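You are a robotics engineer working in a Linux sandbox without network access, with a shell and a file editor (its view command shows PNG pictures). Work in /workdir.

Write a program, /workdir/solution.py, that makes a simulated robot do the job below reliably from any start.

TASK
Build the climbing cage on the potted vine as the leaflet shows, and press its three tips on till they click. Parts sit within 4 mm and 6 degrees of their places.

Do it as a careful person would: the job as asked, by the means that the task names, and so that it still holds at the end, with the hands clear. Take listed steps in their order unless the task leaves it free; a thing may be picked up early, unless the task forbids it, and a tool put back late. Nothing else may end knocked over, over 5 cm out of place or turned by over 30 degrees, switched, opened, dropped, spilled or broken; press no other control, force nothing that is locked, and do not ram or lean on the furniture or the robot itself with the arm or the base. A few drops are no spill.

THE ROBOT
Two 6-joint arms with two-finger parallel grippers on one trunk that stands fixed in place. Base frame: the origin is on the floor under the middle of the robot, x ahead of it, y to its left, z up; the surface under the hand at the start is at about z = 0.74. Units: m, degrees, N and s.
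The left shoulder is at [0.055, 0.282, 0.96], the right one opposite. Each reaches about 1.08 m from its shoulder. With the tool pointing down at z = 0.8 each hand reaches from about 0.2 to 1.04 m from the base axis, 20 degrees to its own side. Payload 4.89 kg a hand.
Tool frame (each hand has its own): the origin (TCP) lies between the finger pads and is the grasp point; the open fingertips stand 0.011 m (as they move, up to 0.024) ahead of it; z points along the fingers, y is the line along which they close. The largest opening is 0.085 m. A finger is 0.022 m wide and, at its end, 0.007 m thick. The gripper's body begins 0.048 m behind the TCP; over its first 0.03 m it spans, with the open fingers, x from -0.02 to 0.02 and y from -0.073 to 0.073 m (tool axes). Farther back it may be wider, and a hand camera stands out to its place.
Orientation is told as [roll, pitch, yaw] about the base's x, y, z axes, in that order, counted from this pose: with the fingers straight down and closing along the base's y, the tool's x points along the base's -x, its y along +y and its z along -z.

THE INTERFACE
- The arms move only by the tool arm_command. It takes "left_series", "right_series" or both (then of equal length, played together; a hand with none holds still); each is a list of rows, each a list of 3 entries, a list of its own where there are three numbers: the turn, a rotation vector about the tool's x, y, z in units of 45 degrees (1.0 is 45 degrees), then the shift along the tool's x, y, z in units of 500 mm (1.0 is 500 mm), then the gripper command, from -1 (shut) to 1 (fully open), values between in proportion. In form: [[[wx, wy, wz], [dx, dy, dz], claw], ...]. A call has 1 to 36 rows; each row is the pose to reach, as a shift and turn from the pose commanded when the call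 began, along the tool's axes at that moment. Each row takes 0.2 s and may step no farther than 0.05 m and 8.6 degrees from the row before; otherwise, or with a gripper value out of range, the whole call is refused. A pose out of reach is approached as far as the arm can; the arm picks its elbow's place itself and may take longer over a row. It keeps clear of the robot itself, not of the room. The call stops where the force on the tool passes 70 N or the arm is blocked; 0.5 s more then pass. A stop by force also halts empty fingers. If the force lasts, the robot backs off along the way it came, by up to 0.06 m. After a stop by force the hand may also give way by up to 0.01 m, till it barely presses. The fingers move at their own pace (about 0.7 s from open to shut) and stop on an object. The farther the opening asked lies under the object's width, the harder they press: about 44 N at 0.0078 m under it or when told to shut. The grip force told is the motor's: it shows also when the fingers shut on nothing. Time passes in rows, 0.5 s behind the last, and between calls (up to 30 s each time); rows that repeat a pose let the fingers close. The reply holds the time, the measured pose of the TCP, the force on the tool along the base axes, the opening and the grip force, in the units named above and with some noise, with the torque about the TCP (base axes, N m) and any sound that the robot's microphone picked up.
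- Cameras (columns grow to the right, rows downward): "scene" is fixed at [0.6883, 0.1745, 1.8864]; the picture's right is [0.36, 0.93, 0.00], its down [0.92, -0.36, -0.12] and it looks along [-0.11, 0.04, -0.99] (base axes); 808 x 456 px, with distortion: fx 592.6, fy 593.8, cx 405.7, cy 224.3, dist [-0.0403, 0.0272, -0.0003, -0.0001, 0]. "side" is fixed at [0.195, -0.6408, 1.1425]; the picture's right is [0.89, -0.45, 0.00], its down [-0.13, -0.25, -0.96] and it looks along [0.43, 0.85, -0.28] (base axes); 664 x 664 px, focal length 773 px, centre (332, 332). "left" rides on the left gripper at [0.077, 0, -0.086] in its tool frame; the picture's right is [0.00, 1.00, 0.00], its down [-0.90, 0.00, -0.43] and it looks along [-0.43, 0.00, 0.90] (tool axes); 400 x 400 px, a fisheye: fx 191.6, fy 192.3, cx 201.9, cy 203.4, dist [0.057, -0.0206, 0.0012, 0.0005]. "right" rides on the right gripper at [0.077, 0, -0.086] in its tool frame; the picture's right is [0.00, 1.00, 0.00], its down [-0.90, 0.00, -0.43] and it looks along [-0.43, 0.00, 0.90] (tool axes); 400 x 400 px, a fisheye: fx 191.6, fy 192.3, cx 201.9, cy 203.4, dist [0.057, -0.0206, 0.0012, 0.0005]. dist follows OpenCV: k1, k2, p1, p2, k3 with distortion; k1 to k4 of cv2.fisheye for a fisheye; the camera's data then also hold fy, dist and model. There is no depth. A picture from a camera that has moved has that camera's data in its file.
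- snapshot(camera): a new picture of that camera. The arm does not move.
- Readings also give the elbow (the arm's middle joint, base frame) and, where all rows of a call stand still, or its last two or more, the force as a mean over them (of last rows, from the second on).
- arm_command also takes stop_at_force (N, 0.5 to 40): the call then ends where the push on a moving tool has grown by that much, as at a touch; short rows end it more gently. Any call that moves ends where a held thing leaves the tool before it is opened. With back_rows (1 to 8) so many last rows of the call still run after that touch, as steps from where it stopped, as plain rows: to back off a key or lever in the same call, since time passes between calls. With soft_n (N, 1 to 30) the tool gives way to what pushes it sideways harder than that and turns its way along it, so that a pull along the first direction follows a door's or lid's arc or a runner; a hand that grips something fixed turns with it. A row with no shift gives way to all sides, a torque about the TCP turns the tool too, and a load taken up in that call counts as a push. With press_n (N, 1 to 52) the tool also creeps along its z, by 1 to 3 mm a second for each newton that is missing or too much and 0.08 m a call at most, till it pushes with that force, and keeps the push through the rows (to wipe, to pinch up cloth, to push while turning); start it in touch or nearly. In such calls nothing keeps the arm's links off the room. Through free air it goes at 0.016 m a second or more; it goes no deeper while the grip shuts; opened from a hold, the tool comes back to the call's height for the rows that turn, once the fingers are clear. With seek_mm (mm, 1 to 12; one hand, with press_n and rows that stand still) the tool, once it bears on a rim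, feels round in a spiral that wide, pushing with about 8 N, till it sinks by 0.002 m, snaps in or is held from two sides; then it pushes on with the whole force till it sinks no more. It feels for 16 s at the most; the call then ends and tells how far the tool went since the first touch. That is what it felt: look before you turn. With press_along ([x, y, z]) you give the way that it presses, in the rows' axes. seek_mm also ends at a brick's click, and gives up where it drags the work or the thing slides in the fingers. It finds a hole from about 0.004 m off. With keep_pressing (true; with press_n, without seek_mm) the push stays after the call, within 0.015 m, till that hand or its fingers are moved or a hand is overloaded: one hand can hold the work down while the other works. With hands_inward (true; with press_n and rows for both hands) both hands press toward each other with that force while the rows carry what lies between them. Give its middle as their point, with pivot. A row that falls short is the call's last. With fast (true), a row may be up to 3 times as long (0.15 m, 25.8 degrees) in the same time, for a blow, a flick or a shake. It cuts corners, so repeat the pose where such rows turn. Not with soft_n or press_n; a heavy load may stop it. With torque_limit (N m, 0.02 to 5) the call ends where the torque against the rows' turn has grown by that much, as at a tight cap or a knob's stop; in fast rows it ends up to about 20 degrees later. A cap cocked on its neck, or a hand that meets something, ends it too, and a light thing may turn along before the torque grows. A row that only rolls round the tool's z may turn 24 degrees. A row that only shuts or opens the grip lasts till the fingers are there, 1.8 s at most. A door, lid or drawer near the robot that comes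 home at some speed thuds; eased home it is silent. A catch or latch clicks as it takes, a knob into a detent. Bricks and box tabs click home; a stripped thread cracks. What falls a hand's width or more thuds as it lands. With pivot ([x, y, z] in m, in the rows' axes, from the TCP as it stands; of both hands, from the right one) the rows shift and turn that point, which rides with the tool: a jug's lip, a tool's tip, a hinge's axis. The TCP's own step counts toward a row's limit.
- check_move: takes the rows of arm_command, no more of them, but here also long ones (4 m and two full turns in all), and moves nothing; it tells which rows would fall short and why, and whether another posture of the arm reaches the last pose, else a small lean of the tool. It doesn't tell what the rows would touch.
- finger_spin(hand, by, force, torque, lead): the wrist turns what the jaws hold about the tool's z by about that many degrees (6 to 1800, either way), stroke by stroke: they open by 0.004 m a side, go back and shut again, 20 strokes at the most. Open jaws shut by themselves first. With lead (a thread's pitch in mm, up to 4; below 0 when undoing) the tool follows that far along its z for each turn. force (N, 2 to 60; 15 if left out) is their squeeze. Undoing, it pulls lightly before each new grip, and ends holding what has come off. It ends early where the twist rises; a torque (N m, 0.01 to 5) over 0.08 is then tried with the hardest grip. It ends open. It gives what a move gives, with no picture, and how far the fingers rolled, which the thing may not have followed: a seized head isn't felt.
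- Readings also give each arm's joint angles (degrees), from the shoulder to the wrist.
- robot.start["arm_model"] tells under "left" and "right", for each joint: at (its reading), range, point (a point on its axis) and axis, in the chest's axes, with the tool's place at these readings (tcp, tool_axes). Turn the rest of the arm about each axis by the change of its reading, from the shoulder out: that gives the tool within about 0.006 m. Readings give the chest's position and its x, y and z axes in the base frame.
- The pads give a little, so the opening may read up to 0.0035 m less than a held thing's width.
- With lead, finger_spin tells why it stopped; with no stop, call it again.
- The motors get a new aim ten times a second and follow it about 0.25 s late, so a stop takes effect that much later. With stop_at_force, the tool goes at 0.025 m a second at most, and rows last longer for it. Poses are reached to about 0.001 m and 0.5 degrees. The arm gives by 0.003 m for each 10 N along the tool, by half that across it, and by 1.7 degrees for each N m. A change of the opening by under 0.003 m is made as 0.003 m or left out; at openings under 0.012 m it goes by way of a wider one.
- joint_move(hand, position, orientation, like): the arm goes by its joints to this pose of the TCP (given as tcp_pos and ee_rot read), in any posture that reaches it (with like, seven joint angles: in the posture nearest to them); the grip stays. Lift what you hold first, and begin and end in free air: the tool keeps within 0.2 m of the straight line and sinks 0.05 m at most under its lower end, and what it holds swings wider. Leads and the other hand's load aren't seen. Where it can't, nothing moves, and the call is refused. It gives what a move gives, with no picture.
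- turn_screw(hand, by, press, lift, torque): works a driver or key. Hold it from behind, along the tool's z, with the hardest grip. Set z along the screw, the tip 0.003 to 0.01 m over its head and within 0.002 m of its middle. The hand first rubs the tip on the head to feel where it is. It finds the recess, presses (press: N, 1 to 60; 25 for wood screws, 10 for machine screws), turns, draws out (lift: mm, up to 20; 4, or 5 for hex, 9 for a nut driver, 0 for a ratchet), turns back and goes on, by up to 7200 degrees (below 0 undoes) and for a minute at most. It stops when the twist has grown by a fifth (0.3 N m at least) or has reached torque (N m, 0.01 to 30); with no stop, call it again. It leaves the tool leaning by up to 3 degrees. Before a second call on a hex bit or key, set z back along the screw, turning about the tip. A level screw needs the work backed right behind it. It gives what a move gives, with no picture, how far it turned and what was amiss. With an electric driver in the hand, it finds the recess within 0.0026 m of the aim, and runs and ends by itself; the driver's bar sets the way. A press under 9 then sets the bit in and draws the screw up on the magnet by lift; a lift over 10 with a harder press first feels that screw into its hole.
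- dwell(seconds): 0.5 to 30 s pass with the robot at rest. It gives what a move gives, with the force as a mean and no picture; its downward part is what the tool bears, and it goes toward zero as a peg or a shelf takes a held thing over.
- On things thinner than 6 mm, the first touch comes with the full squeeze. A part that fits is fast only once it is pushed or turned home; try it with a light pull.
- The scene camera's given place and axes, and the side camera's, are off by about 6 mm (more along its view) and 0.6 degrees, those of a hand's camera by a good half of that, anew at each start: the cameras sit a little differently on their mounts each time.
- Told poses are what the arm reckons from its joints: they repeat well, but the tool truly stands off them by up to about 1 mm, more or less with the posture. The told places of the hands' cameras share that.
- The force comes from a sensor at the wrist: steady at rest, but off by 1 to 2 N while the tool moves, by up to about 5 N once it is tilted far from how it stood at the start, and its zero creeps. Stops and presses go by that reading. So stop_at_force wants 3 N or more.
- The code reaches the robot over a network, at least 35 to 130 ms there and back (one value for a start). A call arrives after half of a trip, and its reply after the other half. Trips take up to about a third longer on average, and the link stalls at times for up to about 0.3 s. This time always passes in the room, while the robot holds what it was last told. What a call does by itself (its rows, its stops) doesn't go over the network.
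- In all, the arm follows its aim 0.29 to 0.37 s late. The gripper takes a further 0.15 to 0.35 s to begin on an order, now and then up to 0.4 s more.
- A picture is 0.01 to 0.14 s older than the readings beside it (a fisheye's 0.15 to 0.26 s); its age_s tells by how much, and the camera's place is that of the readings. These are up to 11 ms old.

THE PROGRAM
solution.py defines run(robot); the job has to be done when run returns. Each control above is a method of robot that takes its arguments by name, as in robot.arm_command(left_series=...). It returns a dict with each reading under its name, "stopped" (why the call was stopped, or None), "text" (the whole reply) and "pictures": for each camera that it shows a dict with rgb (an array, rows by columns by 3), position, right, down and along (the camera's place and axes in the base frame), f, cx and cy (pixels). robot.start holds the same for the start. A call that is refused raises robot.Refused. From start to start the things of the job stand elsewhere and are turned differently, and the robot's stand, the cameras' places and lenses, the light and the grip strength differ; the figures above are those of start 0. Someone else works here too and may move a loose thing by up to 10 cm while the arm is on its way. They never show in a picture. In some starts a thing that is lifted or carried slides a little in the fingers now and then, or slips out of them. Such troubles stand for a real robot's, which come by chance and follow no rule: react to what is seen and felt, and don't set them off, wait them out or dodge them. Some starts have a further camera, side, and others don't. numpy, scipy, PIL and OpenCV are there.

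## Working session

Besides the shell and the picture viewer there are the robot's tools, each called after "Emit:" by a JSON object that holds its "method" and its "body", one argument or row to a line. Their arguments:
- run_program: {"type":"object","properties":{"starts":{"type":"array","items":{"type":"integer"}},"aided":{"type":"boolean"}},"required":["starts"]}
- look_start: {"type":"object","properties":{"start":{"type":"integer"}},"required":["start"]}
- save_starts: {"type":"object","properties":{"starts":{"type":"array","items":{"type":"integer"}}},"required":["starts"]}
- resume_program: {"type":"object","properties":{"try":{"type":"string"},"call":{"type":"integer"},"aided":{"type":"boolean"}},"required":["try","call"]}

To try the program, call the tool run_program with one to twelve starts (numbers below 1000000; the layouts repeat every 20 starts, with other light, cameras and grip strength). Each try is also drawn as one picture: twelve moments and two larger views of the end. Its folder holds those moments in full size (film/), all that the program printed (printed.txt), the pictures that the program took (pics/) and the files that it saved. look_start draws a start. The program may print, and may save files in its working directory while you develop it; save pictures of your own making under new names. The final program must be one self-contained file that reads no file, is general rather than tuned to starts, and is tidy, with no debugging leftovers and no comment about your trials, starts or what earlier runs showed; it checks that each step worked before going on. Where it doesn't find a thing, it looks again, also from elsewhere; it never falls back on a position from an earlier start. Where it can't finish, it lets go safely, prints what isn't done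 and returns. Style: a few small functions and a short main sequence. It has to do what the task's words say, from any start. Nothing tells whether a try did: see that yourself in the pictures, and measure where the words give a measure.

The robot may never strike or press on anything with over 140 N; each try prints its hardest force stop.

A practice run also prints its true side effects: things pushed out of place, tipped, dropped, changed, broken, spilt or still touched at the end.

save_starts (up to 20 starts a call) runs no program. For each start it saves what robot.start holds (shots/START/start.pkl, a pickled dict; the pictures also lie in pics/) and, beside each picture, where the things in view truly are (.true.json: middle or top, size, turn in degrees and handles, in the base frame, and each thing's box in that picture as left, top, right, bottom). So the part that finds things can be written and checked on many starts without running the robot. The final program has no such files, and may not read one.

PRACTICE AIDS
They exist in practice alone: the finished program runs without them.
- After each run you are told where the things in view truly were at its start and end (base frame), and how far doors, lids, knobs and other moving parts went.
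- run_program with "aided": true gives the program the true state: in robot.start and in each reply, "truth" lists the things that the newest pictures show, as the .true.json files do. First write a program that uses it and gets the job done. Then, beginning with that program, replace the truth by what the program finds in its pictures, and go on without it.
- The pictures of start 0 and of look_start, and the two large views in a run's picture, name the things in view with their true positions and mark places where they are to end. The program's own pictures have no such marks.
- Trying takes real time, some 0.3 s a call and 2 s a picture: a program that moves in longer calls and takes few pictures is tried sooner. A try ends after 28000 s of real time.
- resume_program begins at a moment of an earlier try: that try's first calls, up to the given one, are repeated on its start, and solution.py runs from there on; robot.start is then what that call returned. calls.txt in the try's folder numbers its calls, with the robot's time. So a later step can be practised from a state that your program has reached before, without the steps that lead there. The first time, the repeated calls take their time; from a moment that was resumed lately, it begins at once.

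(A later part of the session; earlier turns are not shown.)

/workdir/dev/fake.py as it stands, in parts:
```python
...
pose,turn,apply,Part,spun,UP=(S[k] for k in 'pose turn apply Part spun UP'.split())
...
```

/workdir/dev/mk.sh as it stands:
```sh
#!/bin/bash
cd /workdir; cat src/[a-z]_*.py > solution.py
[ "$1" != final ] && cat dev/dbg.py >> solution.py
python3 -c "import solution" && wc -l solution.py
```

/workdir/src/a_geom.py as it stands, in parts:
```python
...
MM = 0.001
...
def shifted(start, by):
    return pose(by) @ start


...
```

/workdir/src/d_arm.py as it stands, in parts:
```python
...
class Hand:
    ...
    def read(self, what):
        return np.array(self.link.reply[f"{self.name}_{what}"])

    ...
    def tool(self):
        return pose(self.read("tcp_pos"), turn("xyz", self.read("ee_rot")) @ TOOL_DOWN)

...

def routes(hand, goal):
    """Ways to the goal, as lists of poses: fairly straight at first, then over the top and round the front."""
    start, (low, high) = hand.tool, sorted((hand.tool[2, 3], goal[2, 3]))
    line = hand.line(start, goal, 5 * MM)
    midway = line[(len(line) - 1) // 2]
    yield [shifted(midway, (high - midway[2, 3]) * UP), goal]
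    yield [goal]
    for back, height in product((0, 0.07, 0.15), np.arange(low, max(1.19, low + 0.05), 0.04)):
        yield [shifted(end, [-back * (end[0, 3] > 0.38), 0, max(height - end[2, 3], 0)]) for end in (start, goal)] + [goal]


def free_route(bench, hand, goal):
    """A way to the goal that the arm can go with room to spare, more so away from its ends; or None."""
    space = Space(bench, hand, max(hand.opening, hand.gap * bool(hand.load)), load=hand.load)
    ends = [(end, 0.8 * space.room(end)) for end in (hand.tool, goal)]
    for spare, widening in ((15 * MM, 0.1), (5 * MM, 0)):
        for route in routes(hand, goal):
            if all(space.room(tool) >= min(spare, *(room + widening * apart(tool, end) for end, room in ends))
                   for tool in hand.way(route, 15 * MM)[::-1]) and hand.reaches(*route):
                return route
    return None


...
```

```bash
cd /workdir; cat src/c_vision.py; cat dev/dbg.py; cat dev/lg.sh; ls dev runs
```

```text
# ---------------------------------------------------------------- pictures

FAR = 9.0
CELL = 4 * MM


def hand_boxes(opening):
    """The gripper as boxes (low corner, high corner) in the tool frame."""
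    half = opening / MM / 2
    ahead = 24 - 13 * (half / 42.5) ** 3
    side = [([-11, half, ahead - 6], [11, half + 7, ahead]),
            ([-11, half, ahead - 39], [11, half + 14, ahead - 6]),
            ([-20, half, -48], [20, half + 30, ahead - 39]),
            ([-20, half, -85], [20, max(68, half + 31), -40])]
    mirrored = [([a[0], -b[1], a[2]], [b[0], -a[1], b[2]]) for a, b in side]
    middle = [([-20, -43, -85], [20, 43, -48]), ([-57, -40, -190], [40, 40, -78]),
              ([40, -15, -130], [101, 15, -80])]
    return np.array(side + mirrored + middle) * MM


def box_points(box, count=2):
    steps = np.array(list(product(np.linspace(0, 1, count), repeat=3)))
    return box[0] + steps * (box[1] - box[0])


class Picture:
    """One shot of a hand's fisheye camera, white-balanced on the table."""

    def __init__(self, hand, data):
        self.hand, self.tools = hand, {h: h.tool for h in (hand, hand.other)}
        axes = Rotation.from_matrix(np.column_stack([data["right"], data["down"], data["along"]]))
        self.told = pose(data["position"], axes.as_matrix())
        self.focal = np.array([data["f"], data["fy"]])
        self.centre = np.array([data["cx"], data["cy"]])
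        self.distortion = np.r_[data["dist"][::-1], 1]
        self.rgb = data["rgb"] / self.white(data["rgb"].astype(np.float32))
        self.open_view = self.past([h for h in self.tools if h is hand or h.load])
        self.masks, self.depths = {}, {}

    @staticmethod
    def white(rgb):
        pixels = rgb[rgb.max(-1) > 0.6 * np.percentile(rgb.max(-1), 95)]
        return np.median(pixels[np.ptp(pixels, axis=1) <= 0.25 * pixels.max(1)], axis=0)

    @property
    def frame(self):
        return self.told @ self.hand.mount

    def project(self, local):
        radius = np.hypot(local[..., 0], local[..., 1]) + 1e-12
        angle = np.minimum(np.arctan2(radius, local[..., 2]), 1.5)
        scale = angle * np.polyval(self.distortion, angle ** 2) / radius
        return local[..., :2] * scale[..., None] * self.focal + self.centre

    def past(self, hands):
        """1 where the picture shows the room, 0 on these grippers and outside the lens."""
        mask = np.zeros(self.rgb.shape[:2], np.uint8)
        cv2.circle(mask[4:-4, 4:-4], tuple(int(c) - 4 for c in self.centre), int(1.12 * self.focal[0]), 1, -1)
        for hand in hands:
            for box in hand_boxes(hand.gap)[:9]:
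                corners = self.project(apply(np.linalg.inv(self.frame) @ hand.tool, box_points(box, 3)))
                cv2.fillConvexPoly(mask, cv2.convexHull(np.round(corners).astype(np.int32)), 0)
        return mask

    def to_camera(self, part):
        return np.linalg.inv(self.frame) @ (self.tools[part.holder] @ part.pose if part.holder else part.pose)

    def among(self, parts):
        """The same picture, knowing also how far off these parts are at each pixel, colour by colour."""
        picture = copy(self)
        picture.depths = dict(self.depths)
        for colour in {part.kind.colour for part in parts}:
            local = np.vstack([apply(self.to_camera(p), p.kind.skin[:, :3]) for p in parts if p.kind.colour is colour])
            depth = np.full(self.rgb.shape[:2], FAR, np.float32)
            np.minimum.at(depth, nearest(depth, self.project(local)), np.linalg.norm(local, axis=1).astype(np.float32))
            depth = cv2.morphologyEx(depth, cv2.MORPH_OPEN, np.ones((5, 5), np.uint8))
            picture.depths[colour] = np.minimum(depth, self.depths.get(colour, FAR))
        return picture

    def mask(self, colour):
        if colour not in self.masks:
            self.masks[colour] = cv2.GaussianBlur(colour(cv2.GaussianBlur(self.rgb, (0, 0), 0.8)), (0, 0), 1.2)
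        return self.masks[colour]


def nearest(image, pixels):
    """The rows and columns of the nearest pixels; the image's border stands for all beyond it."""
    index = np.clip(np.round(pixels).astype(int), 0, np.array(image.shape[1::-1]) - 1)
    return index[..., 1], index[..., 0]


def pick(image, pixels):
    return image[nearest(image, pixels)]


def shown(pictures, colour, points):
    """How well the pictures agree, from 0 to 1, that something not yet known has the colour at these places."""
    total = count = 0
    for picture in pictures:
        unknown = picture.open_view
        for depth in picture.depths.values():
            unknown = unknown & (cv2.erode(depth, np.ones((3, 3), np.uint8)) == FAR)
        index = nearest(unknown, picture.project(apply(np.linalg.inv(picture.frame), points)))
        total, count = total + unknown[index] * picture.mask(colour)[index], count + unknown[index]
    return total / np.maximum(count, min(0.7 * len(pictures), 3))


# ---------------------------------------------------------------- fitting outlines

def outline(picture, part):
    """The part's visible outline: its points, their pixels, the outward directions in the picture,
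    and how far each point moves outward there when it shifts along the camera's axes."""
    frame, skin = picture.to_camera(part), part.kind.skin
    rays = unit(skin[:, :3] + frame[:3, :3].T @ frame[:3, 3])
    grazed = skin[abs(np.sum(rays * skin[:, 3:], 1)) < 0.052]
    local, normals = apply(frame, grazed[:, :3]), grazed[:, 3:] @ frame[:3, :3].T
    pixels = picture.project(local)
    slopes = np.stack([picture.project(local + 1e-6 * axis) - pixels for axis in np.eye(3)], -1) / 1e-6
    tangents = np.einsum("nij,nj->ni", slopes, np.cross(normals, local))
    outward = unit(tangents[:, ::-1] * [1, -1])
    outward *= np.sign(np.einsum("ni,nij,nj->n", outward, slopes, normals))[:, None]
    beside, distance = pixels + 2.5 * outward, np.linalg.norm(local, axis=1)
    clear = pick(picture.open_view, pixels) & pick(picture.open_view, beside)
    for colour, depth in picture.depths.items():
        clear &= pick(depth, beside) == FAR if colour is part.kind.colour else pick(depth, pixels) > distance
    keep = np.flatnonzero(clear)
    keep = keep[np.unique(np.round(pixels[keep] / 1.2) @ [1, 1000], return_index=True)[1]]
    return grazed[keep, :3], pixels[keep], outward[keep], np.einsum("ni,nij->nj", outward[keep], slopes[keep])


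def edge_offsets(picture, colour, pixels, outward, reach):
    """How many pixels outward the colour ends at each outline point, and whether it does."""
    steps = np.arange(-reach - 2, reach + 2.01, 0.5)
    lines = pixels[:, None] + steps[:, None] * outward[:, None]
    across = outward[:, None, ::-1] * [0.7, -0.7]
    rgb = sum(cv2.remap(picture.rgb, (lines + k * across).astype(np.float32), None, cv2.INTER_LINEAR)
              for k in (-1, 0, 1)) / 3
    likeness = colour(rgb)
    ends = likeness[:, :-8] * (1 - likeness[:, 8:])
    contrast = rgb[:, :-8] - rgb[:, 8:]
    sharpness = np.sum((rgb[:, 3:-5] - rgb[:, 5:-3]) * unit(contrast), -1)
    best = np.argmax(ends * sharpness * (1 - 0.5 * (steps[4:-4] / reach) ** 2), 1)
    rows = np.arange(len(pixels))
    window = np.sum(rgb[rows[:, None], best[:, None] + np.arange(9)] * contrast[rows, best][:, None], -1)
    weights = np.clip(-np.diff(window), 0, None) ** 2 + 1e-12
    offsets = steps[best + 4] + weights @ np.arange(-1.75, 2, 0.5) / weights.sum(1)
    return offsets, (ends[rows, best] > 0.25) & (np.linalg.norm(contrast[rows, best], axis=1) > 0.04)


def edge_equations(parts, pictures, reach):
    """Linear equations for nudges of the parts, then of each picture's camera, and last for how
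    much all outlines swell in the pictures; also grades the parts."""
    columns = 6 * (len(parts) + len(pictures)) + 1
    blocks, offsets, tally = [np.zeros((0, columns))], [np.zeros(0)], np.zeros((len(parts), 2))
    for k, picture in enumerate(pictures, len(parts)):
        picture = picture.among(parts)
        for i, part in enumerate(parts):
            points, pixels, outward, slopes = outline(picture, part)
            if not len(points):
                continue
            off, found = edge_offsets(picture, part.kind.colour, pixels, outward, reach)
            tally[i] += np.sum(found & (abs(off) < 1)), len(off)
            frame, points, slopes = picture.to_camera(part), points[found], slopes[found]
            own, block = slopes @ frame[:3, :3], np.zeros((len(points), columns))
            block[:, 6 * i:6 * i + 6] = np.hstack([own, np.cross(points, own)])
            block[:, 6 * k:6 * k + 6] = -np.hstack([slopes, np.cross(apply(frame, points), slopes)])
            block[:, -1] = 1
            blocks.append(block)
            offsets.append(off[found])
    for part, (found, expected) in zip(parts, tally):
        part.match, part.edges = found / max(expected, 20), int(found)
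    return np.vstack(blocks), np.concatenate(offsets)


def fit(parts, pictures, leeway, reaches=(8, 5, 3, 2, 2), wobble=0.3, misplaced=0):
    """Moves the parts onto their outlines, as far as the leeway (nudges as columns) lets them.
    Each camera may be off by wobble mm, and all alike by misplaced mm: gives that common nudge."""
    pictures, common = [copy(picture) for picture in pictures], slack(misplaced, 0.08 * misplaced)
    cameras = np.c_[block_diag(*[slack(wobble, 0.08 * wobble)] * len(pictures)), np.tile(common, (len(pictures), 1))]
    basis = block_diag(leeway, cameras, 0.5)
    moved = np.zeros(basis.shape[1])
    for reach in reaches:
        slopes, offsets = edge_equations(parts, pictures, reach)
        slopes, step = slopes @ basis, np.zeros(len(moved))
        for _ in range(4):
            weights = 1 / (1 + ((offsets - slopes @ step) / (0.25 * reach)) ** 2)
            step = np.linalg.solve(slopes.T @ (slopes * weights[:, None]) + np.eye(len(moved)),
                                   slopes.T @ (weights * offsets) - moved)
        moved[:-1] += step[:-1]
        nudges = [nudge(row) for row in (basis @ step)[:-1].reshape(-1, 6)]
        for part, change in zip(parts, nudges):
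            part.pose = part.pose @ change
        for picture, change in zip(pictures, nudges[len(parts):]):
            picture.told = picture.told @ change
    return nudge(common @ moved[-7:-1])


def guesses(kind, pictures, centre, span):
    """Groups of rival poses, one group for each place within span of the centre that suggests such a part."""
    cores = np.round([apply(attitude, kind.core) / CELL for attitude in kind.attitudes]).astype(int)
    margin, half = abs(cores).max((0, 1)), np.ceil(np.array(span) / CELL).astype(int)
    cells = centre + CELL * (np.moveaxis(np.indices(2 * (half + margin) + 1), 0, -1) - half - margin)
    volume, above = np.zeros(cells.shape[:3], np.float32), cells[0, 0, :, 2] > TABLE - CELL
    volume[:, :, above] = shown(pictures, kind.colour, cells[:, :, above])
    inner = volume[tuple(slice(m, m + 2 * h + 1) for m, h in zip(margin, half))]
    seeds = np.argwhere(inner > max(0.4, np.sort(inner, None)[-4000:][0])) + margin
    strides = np.array(volume.strides) // volume.itemsize
    scores = np.array([volume.take((seeds @ strides)[:, None] + core @ strides).mean(1) for core in cores])
    while scores.size and scores.max() > 0.5:
        attitude, seed = np.unravel_index(scores.argmax(), scores.shape)
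        distance = np.linalg.norm(seeds[:, None] - seeds[seed] - cores[attitude], axis=-1).min(1) * CELL
        near = scores * (np.linalg.norm(seeds - seeds[seed], axis=1) * CELL < 25 * MM)
        rivals = []
        for a in np.argsort(-near.max(1))[:np.sum(near.max(1) > 0.8 * near.max())]:
            if all(np.trace(kind.attitudes[a][:3, :3].T @ rival[:3, :3]) < 2.7 for rival in rivals):
                rivals.append(shifted(kind.attitudes[a], cells[tuple(seeds[near[a].argmax()])]))
        yield rivals
        scores[:, distance < kind.width / 2 + 7 * MM] = 0


def find(kind, pictures, known, centre, span, count, tries=3):
    """Up to count parts of the kind, other than the known ones, within span of the centre."""
    pictures, found = [picture.among(known) for picture in pictures], []
    for rivals in islice(guesses(kind, pictures, centre, span), count + 4):
        parts = [Part(kind, rival) for rival in rivals[:tries]]
        for part in parts:
            fit([part], pictures, slack(10, 20), (7, 5, 3, 3, 2, 2))
        best = max(parts, key=lambda part: part.evidence)
        best.either_way = any(p.evidence > 0.8 * best.evidence and lean(p.pose, best.pose[:3, 2]) > 90 for p in parts)
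        found = distinct(found + [best])
        if sum(part.match > 0.8 for part in found) >= count:
            break
    return [part for part in found if part.match > 0.4][:count]


def distinct(parts):
    """The parts, best seen first, without the doubles."""
    kept = []
    for part in sorted(parts, key=lambda part: -part.evidence):
        if not any(map(part.overlaps, kept)):
            kept.append(part)
    return kept

# ======== debugging hooks (not part of the final program)
import pickle, sys, traceback, time as _time
np.set_printoptions(precision=1,suppress=True,linewidth=200)
_log=open('log.txt','w'); _pics=[]; _state={'calls':0}
def L(*a): print(*a,file=_log,flush=True)
def _d(p):
    return f"{p.kind.name}{'*' if p.holder else ''} {p.pose[:3,3]*1e3} lean {lean(p.pose):.1f}/{bearing(p.pose[:3,2]):.0f} m{p.match:.2f}/{p.edges}"
def _t(p): return p and (p.kind.name,p.pose.tolist(),p.holder and p.holder.name)
_ask=Link.ask
def ask(s,c,**k):
    r=_ask(s,c,**k); _state['calls']+=1
    for h in re.findall(r"heard: (.*)",r['text']): L(f'  ** heard {h} call {_state["calls"]}'); _state.setdefault('heard',[]).append(h)
    if c=='check_move':
        if 'fall short' in r['text']: L('  check:',re.sub(r'row [\d, ]+','',r['text'])[:90])
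    else: _state['truth']=r.get('truth')
    return r
Link.ask=ask
_follow=Hand.follow
def follow(s,path,**o):
    r=_follow(s,path,**o); rep=s.link.reply; o={k:v for k,v in o.items() if k!='press_along'}
    L(f"  t{rep['time']} #{_state['calls']} {s.name[0]} n{len(path)} {o or ''} at {s.tool[:3,3]*1e3} err {(s.tool[:3,3]-path[-1][:3,3])*1e3} F{s.read('ft_force')} gap {s.gap*1e3:.1f} j6 {s.read('joint angles')[6]:.0f}",'|'+rep['stopped'][:140] if rep['stopped'] else '' if r else '|SHORT '+rep['text'][:200].replace('\n',' '))
    return r
Hand.follow=follow
_pinit=Picture.__init__
def pinit(s,hand,data):
    _pinit(s,hand,data); s.no=len(_pics); _pics.append(0)
    d=dict(name=hand.name,hands={h.name:(h.tool,h.gap,bool(h.load)) for h in (hand,hand.other)},data=dict(data),mount=hand.mount.copy(),t=hand.link.reply['time'],truth=_state.get('truth'))
    with open(f'p{s.no:03d}.pkl','wb') as f: pickle.dump(d,f)
Picture.__init__=pinit
_fit=fit; _quiet=[0]; _fits=[]
def _keep(pictures,parts,before,others=()):
    _fits.append(dict(pics=[p.no for p in pictures],mounts={p.hand.name:p.hand.mount.copy() for p in pictures},parts=[_t(p) for p in parts],before=before,others=[_t(p) for p in others],grades=[(p.match,p.edges) for p in parts]))
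    pickle.dump(_fits,open('fits.pkl','wb'))
def fit(parts,pictures,*a,**k):
    before=[p.pose.copy() for p in parts]; r=_fit(parts,pictures,*a,**k)
    if not _quiet[0]:
        _keep(pictures,parts,before)
        mv=lambda p,b:f"moved {(p.pose[:3,3]-b[:3,3])*1e3} {lean(p.pose,b[:3,2]):.1f}deg"
        if len(parts)==1: L(f' fit#{len(_fits)-1}',[q.no for q in pictures],_d(parts[0]),mv(parts[0],before[0]))
        else: L(f' fit#{len(_fits)-1}',[q.no for q in pictures],f'{parts[0].pose[:3,3]*1e3}',' '.join(f'{p.match:.2f}/{p.edges}' for p in parts[:-1]),'|',_d(parts[-1]),mv(parts[-1],before[-1]))
        if k.get('misplaced'): L(' mount',r[:3,3]*1e3,Rotation.from_matrix(r[:3,:3]).as_rotvec(degrees=True))
    return r
_find=find
def find(kind,pictures,*a,**k):
    _quiet[0]+=1
    try: r=_find(kind,pictures,*a,**k)
    finally: _quiet[0]-=1
    _keep(pictures,r,None)
    L(f' find#{len(_fits)-1}',kind.name,[q.no for q in pictures],'; '.join(_d(p)[len(kind.name):] for p in r)); return r
def _save(b):
    st=dict(start={k:b.link.reply[k] for k in ('arm_model','chest position')},pot=_t(b.pot),board=None if b.board is None else b.board.tolist(),loose=[_t(p) for p in b.loose],
        mounted=[(q,_t(p)) for q,p in b.mounted],hands=[(h.mount.tolist(),h.opening,_t(h.load)) for h in b.hands])
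    pickle.dump(st,open(f's{_state["calls"]:04d}.pkl','wb'))
def _wrap(name):
    f=globals()[name]
    def g(*a,**k):
        L('==',name,f'#{_state["calls"]}',*[x.name if isinstance(x,(Kind,Hand)) else _d(x) for x in a if isinstance(x,(Kind,Hand,Part))])
        if a and isinstance(a[0],Bench):
            _state['bench']=a[0]
            if name in ('fetch','mount','build','take','lay_down'): _save(a[0])
        try: return f(*a,**k)
        except Trouble as e:
            if not getattr(e,'said',0): L('!! TROUBLE',name,e); _state.setdefault('tr',[]).append(f"#{_state['calls']} {str(e)[:70]}"); e.said=1
            raise
    globals()[name]=g
for _n in ('build','locate_pot','check_pot','locate_parts','calibrate','fetch','inspect','take','lay_down','mount','try_on','let_go','press_home','search','shove'):
    if _n in globals(): _wrap(_n)
_run=run
def run(robot):
    try: _run(robot)
    except Exception: L(traceback.format_exc()); print('EXC',traceback.format_exc()[-120:])
    finally:
        print('troubles',[t.split()[0] for t in _state.get('tr',[])],'heard',_state.get('heard'),'mounted',len(_state['bench'].mounted),'cpu',round(_time.process_time()))
#!/bin/bash
# short view of a run's log: lg.sh run [from-pattern]
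d=$(ls -d /workdir/runs/$(echo $1 | sed "s/_/_start/")$([[ $1 == *_* ]] || echo "*") | tail -1)
grep -v "^  t.* [lr] n[0-9]*  at.*j6 -\?[0-9]* $" $d/log.txt | grep -v '^  File\|^    ' | sed -n "/${2:-.}/,\$p" | cut -c1-${W:-260} | ${H:-tail} -${N:-70}
dev:
base0.py
cam.py
chroma.py
dbg.py
exp.py
fake.py
fit0.py
lg.sh
m0.pkl
m13.pkl
m8.pkl
mk.sh
moves.py
off.py
resume.sh
rv.py
s007.pkl
sheet.py
t1.py
t2.py
t3.py
t_cal.py
t_cal2.py
t_find.py
t_grasp.py
t_grasp2.py
t_grasp3.py
t_seat.py
t_twin.py
t_watch.py
vis0.py
x1.py

runs:
002_start0
003_start0
003_start13
003_start8
004_start0
005_start0
006_start0
007_start0
008_start0
009_start1
009_start10
009_start11
009_start12
009_start2
009_start3
009_start4
009_start5
009_start6
009_start7
009_start8
009_start9
010_start0
011_start0
012_start13
012_start14
012_start15
012_start16
012_start17
012_start18
012_start19
012_start20
012_start23
012_start31
012_start32
012_start4
013_start17
013_start40
013_start41
013_start42
013_start43
013_start44
013_start45
013_start46
013_start51
013_start54
013_start55
013_start58
014_start55
015_start55
016_start41
```

```bash
cd /workdir; python3 - <<'E'
p='src/d_arm.py'; s=open(p).read()
old=s[s.index('def routes(hand, goal):'):s.index('def free_route(')]
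new='''def routes(hand, goal):
    """Ways to the goal, as lists of poses: fairly straight at first, then over the top, round the front or side."""
    start, (low, high) = hand.tool, sorted((hand.tool[2, 3], goal[2, 3]))
    line = hand.line(start, goal, 5 * MM)
    midway = line[(len(line) - 1) // 2]
    yield [shifted(midway, (high - midway[2, 3]) * UP), goal]
    yield [goal]
    detours = (0, 0), (0.07, 0), (0.15, 0), (0, 0.12), (0.12, 0.12)
    for (back, aside), height in product(detours, np.arange(low, max(1.19, low + 0.05), 0.04)):
        yield [shifted(end, [-back * (end[0, 3] > 0.38), hand.side * aside, max(height - end[2, 3], 0)])
               for end in (start, goal)] + [goal]


'''
open(p,'w').write(s.replace(old,new))
E
dev/mk.sh; sed -n 1,200p dev/fake.py | head -120; timeout 500 python3 dev/fake.py 6 2>&1 | tail -5; grep -c TROUBLE /tmp/fake6/log.txt
```

```text
1433 solution.py
"""fake.py layout [seed] : kinematic stand-in with synthetic pictures; smoke test only"""
import sys,os,json,pickle,time
import numpy as np, cv2
lay=int(sys.argv[1]); seed=int(sys.argv[2]) if len(sys.argv)>2 else 0; DROP=float(os.environ.get('DROP',0))
os.makedirs(f'/tmp/fake{lay}',exist_ok=True)
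s0=pickle.load(open(f'/workdir/shots/{lay}/start.pkl','rb')); things={}
for c in ['scene','side','left','right']:
    for t in json.load(open(f'/workdir/shots/{lay}/pics/000_{c}.true.json'))['things']: things[(t['name'],tuple(t['centre']))]=t
os.chdir(f'/tmp/fake{lay}'); os.system('rm -f *.pkl')
S={}; exec(compile(open('/workdir/solution.py').read(),'solution.py','exec'),S); g=type('G',(),S); rng=np.random.default_rng(seed)
pose,turn,apply,Part,spun,UP=(S[k] for k in 'pose turn apply Part spun UP'.split())
NOM=pose([.077,0,-.086],np.array([[0,1,0],[-.9026,0,-.4305],[-.4305,0,.9026]]).T)
COL={'long stake':(50,95,55),'hoop':(50,95,55),'potted vine':(50,95,55),'short stake':(150,170,80),'tip':(200,100,40)}
def lying(kind,xy,z=.74):
    if kind is g.HOOP: return pose([*xy,z])@spun(rng.uniform(0,360))
    return pose([*xy,z+kind.width/2],turn('yz',90,rng.uniform(0,360)))@pose(-kind.core.mean(0))
class Robot:
    class Refused(Exception): pass
    def __init__(s):
        s.t=0; s.parts=[]; s.held={}; s.heard=None; s.done=[]
        cs=lambda n:[np.array(k[1]) for k in things if k[0]==n]
        t=[t for k,t in things.items() if k[0]=='potted vine'][0]; yaw=[v for k,v in t.items() if 'yaw' in k or 'turn' in k][0]
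        s.pot=Part(g.POT,pose([*t['centre'][:2],.74])@spun(yaw+90))
        a=cs('short stake')+[c-[.058,0,0] for c in cs('long stake')]; mid=np.array([np.median([c[0] for c in a]),(min(c[1] for c in a)+max(c[1] for c in a))/2,.749]); s.mid=mid
        for y in (-.062,0,.062): s.parts+=[Part(g.SHORT_STAKE,pose(mid+[0,y,0])),Part(g.LONG_STAKE,pose(mid+[.058,y,0]))]
        s.parts+=[Part(g.HOOP,lying(g.HOOP,c[:2],.749)) for c in cs('cage hoop')]
        tips=cs('stake tip'); tips+=[mid+[-.12,.04*i,0] for i in range(3-len(tips))]
        s.parts+=[Part(g.TIP,lying(g.TIP,c[:2],s.floor(c,.012))) for c in tips]
        s.tool={h:pose(s0[h+'_tcp_pos'],turn('xyz',s0[h+'_ee_rot'])@g.TOOL_DOWN) for h in ('left','right')}; s.gap={'left':.085,'right':.085}
        s.start={**s0,**s.reply()}
    def floor(s,c,m=0): return .749 if (abs(c[:2]-s.mid[:2])<g.BOARD_HALF+m).all() else .74
    def reply(s,stopped=None):
        r={'time':round(s.t,1),'stopped':stopped,'text':f'heard: {s.heard}' if s.heard else ''}; s.heard=None
        for h,T in s.tool.items():
            r.update({h+'_tcp_pos':T[:3,3].tolist(),h+'_ee_rot':g.Rotation.from_matrix(T[:3,:3]@g.TOOL_DOWN).as_euler('xyz',degrees=True).tolist(),h+'_finger_gap':s.gap[h],h+'_ft_force':[0.,0,0],h+'_joint angles':[0.]*7})
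        return r
    def dwell(s,seconds): s.t+=seconds+.5; return s.reply()
    def check_move(s,**k): assert 1<=len(list(k.values())[0])<=36; return {'text':'every row is in reach','stopped':None}
    def seat_of(s,p):
        for z in ([.19,.267] if p.kind is g.HOOP else [g.LEVELS[p.kind]]):
            for d in ([0*UP] if p.kind is g.HOOP else g.THIRDS):
                c=apply(s.pot.pose,.055*d+z*UP); e=p.pose[:3,3]-c
                if np.hypot(*e[:2])<.003 and -.01<e[2]<.02: return c
    def arm_command(s,left_series=None,right_series=None,**o):
        h='left' if left_series else 'right'; rows=left_series or right_series; T0=s.tool[h].copy(); prev=np.eye(4); assert 1<=len(rows)<=36
        for w,d,c in rows:
            st=pose(np.array(d)*.5,g.Rotation.from_rotvec(np.array(w)*45,degrees=True).as_matrix()); e=np.linalg.inv(prev)@st; prev=st; s.t+=.2
            if np.linalg.norm(e[:3,3])>.05 or np.degrees(g.Rotation.from_matrix(e[:3,:3]).magnitude())>8.6 or abs(c)>1: raise s.Refused('row too long')
            s.tool[h]=T0@st; want=.085*(c+1)/2
            if h in s.held:
                p,rel=s.held[h]; p.pose=s.tool[h]@rel; c=s.seat_of(p)
                if want>s.gap[h]:
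                    del s.held[h]; s.gap[h]=want
                    if c is not None: p.pose[:3,3]=c; s.done.append(p)
                elif c is not None and o.get('stop_at_force',0)>15:
                    if p.pose[2,3]-c[2]>.002: s.heard='snap'
                    s.tool[h]=T0=g.shifted(s.tool[h],c-p.pose[:3,3]); p.pose=s.tool[h]@rel; return s.reply('force')
                elif c is not None and 'stop_at_force' in o and p.pose[2,3]-c[2]<(.007 if p.kind is g.TIP else 0): return s.reply('force')
                elif 'stop_at_force' in o and p.pose[2,3]<.8 and apply(p.pose,p.kind.skin[:,:3])[:,2].min()<s.floor(p.middle)+.0005: return s.reply('force')
                elif c is None and rng.random()<DROP:
                    xy=p.middle[:2]+rng.normal(0,.03,2); v=xy-s.pot.pose[:2,3]; xy=s.pot.pose[:2,3]+v*max(1,.16/np.linalg.norm(v))
                    p.pose=lying(p.kind,xy,s.floor(xy,.03)); del s.held[h]; s.gap[h]=want; s.heard='thud'; print('dropped',p.kind.name,xy); return s.reply('left the tool')
            else:
                s.gap[h]=want
                for p in s.parts:
                    q=apply(np.linalg.inv(s.tool[h])@p.pose,p.kind.core)
                    if want<.005 and ((abs(q[:,0])<.013)&(abs(q[:,1])<.008)&(abs(q[:,2]-.008)<.018)).any():
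                        s.held[h]=(p,np.linalg.inv(s.tool[h])@p.pose); s.gap[h]=.028 if p.kind is g.TIP and abs(s.held[h][1][1,2])>.7 else p.kind.width
        s.t+=.7; return s.reply()
    def snapshot(s,camera):
        d=dict(s0['pictures'][camera]); F=s.tool[camera]@NOM; d.update(position=F[:3,3].copy(),right=F[:3,0],down=F[:3,1],along=F[:3,2]); F=F@g.nudge([.002,-.001,.003,.003,0,-.004])
        P=g.Picture.__new__(g.Picture); P.focal=np.array([d['f'],d['fy']]); P.centre=np.array([d['cx'],d['cy']]); P.distortion=np.r_[d['dist'][::-1],1]
        im=np.full((400,400,3),190,np.float32); Z=np.full((400,400),9,np.float32)
        for p in [s.pot]+s.parts:
            q=apply(np.linalg.inv(F)@p.pose,p.kind.skin[:,:3]); ix=np.clip(np.round(P.project(q)).astype(int),0,399); z=np.full((400,400),9,np.float32); z[ix[:,1],ix[:,0]]=np.linalg.norm(q,axis=1)
            z=cv2.morphologyEx(z,cv2.MORPH_OPEN,np.ones((5,5),np.uint8)); m=z<Z; im[m]=COL[p.kind.name]; Z[m]=z[m]
        d['rgb']=np.clip(cv2.GaussianBlur(cv2.dilate(im,np.ones((1,1))),(0,0),.8)+rng.normal(0,2,im.shape),0,255).astype(np.uint8)
        return {'pictures':{camera:d},'text':''}
r=Robot(); S['run'](r); print('layout',lay,'done',len(r.done),'t',round(r.t))
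The cage is built and its tips are pressed on.
troubles [] heard ['snap', 'snap', 'snap'] mounted 11 cpu 114
layout 6 done 11 t 729
0
```

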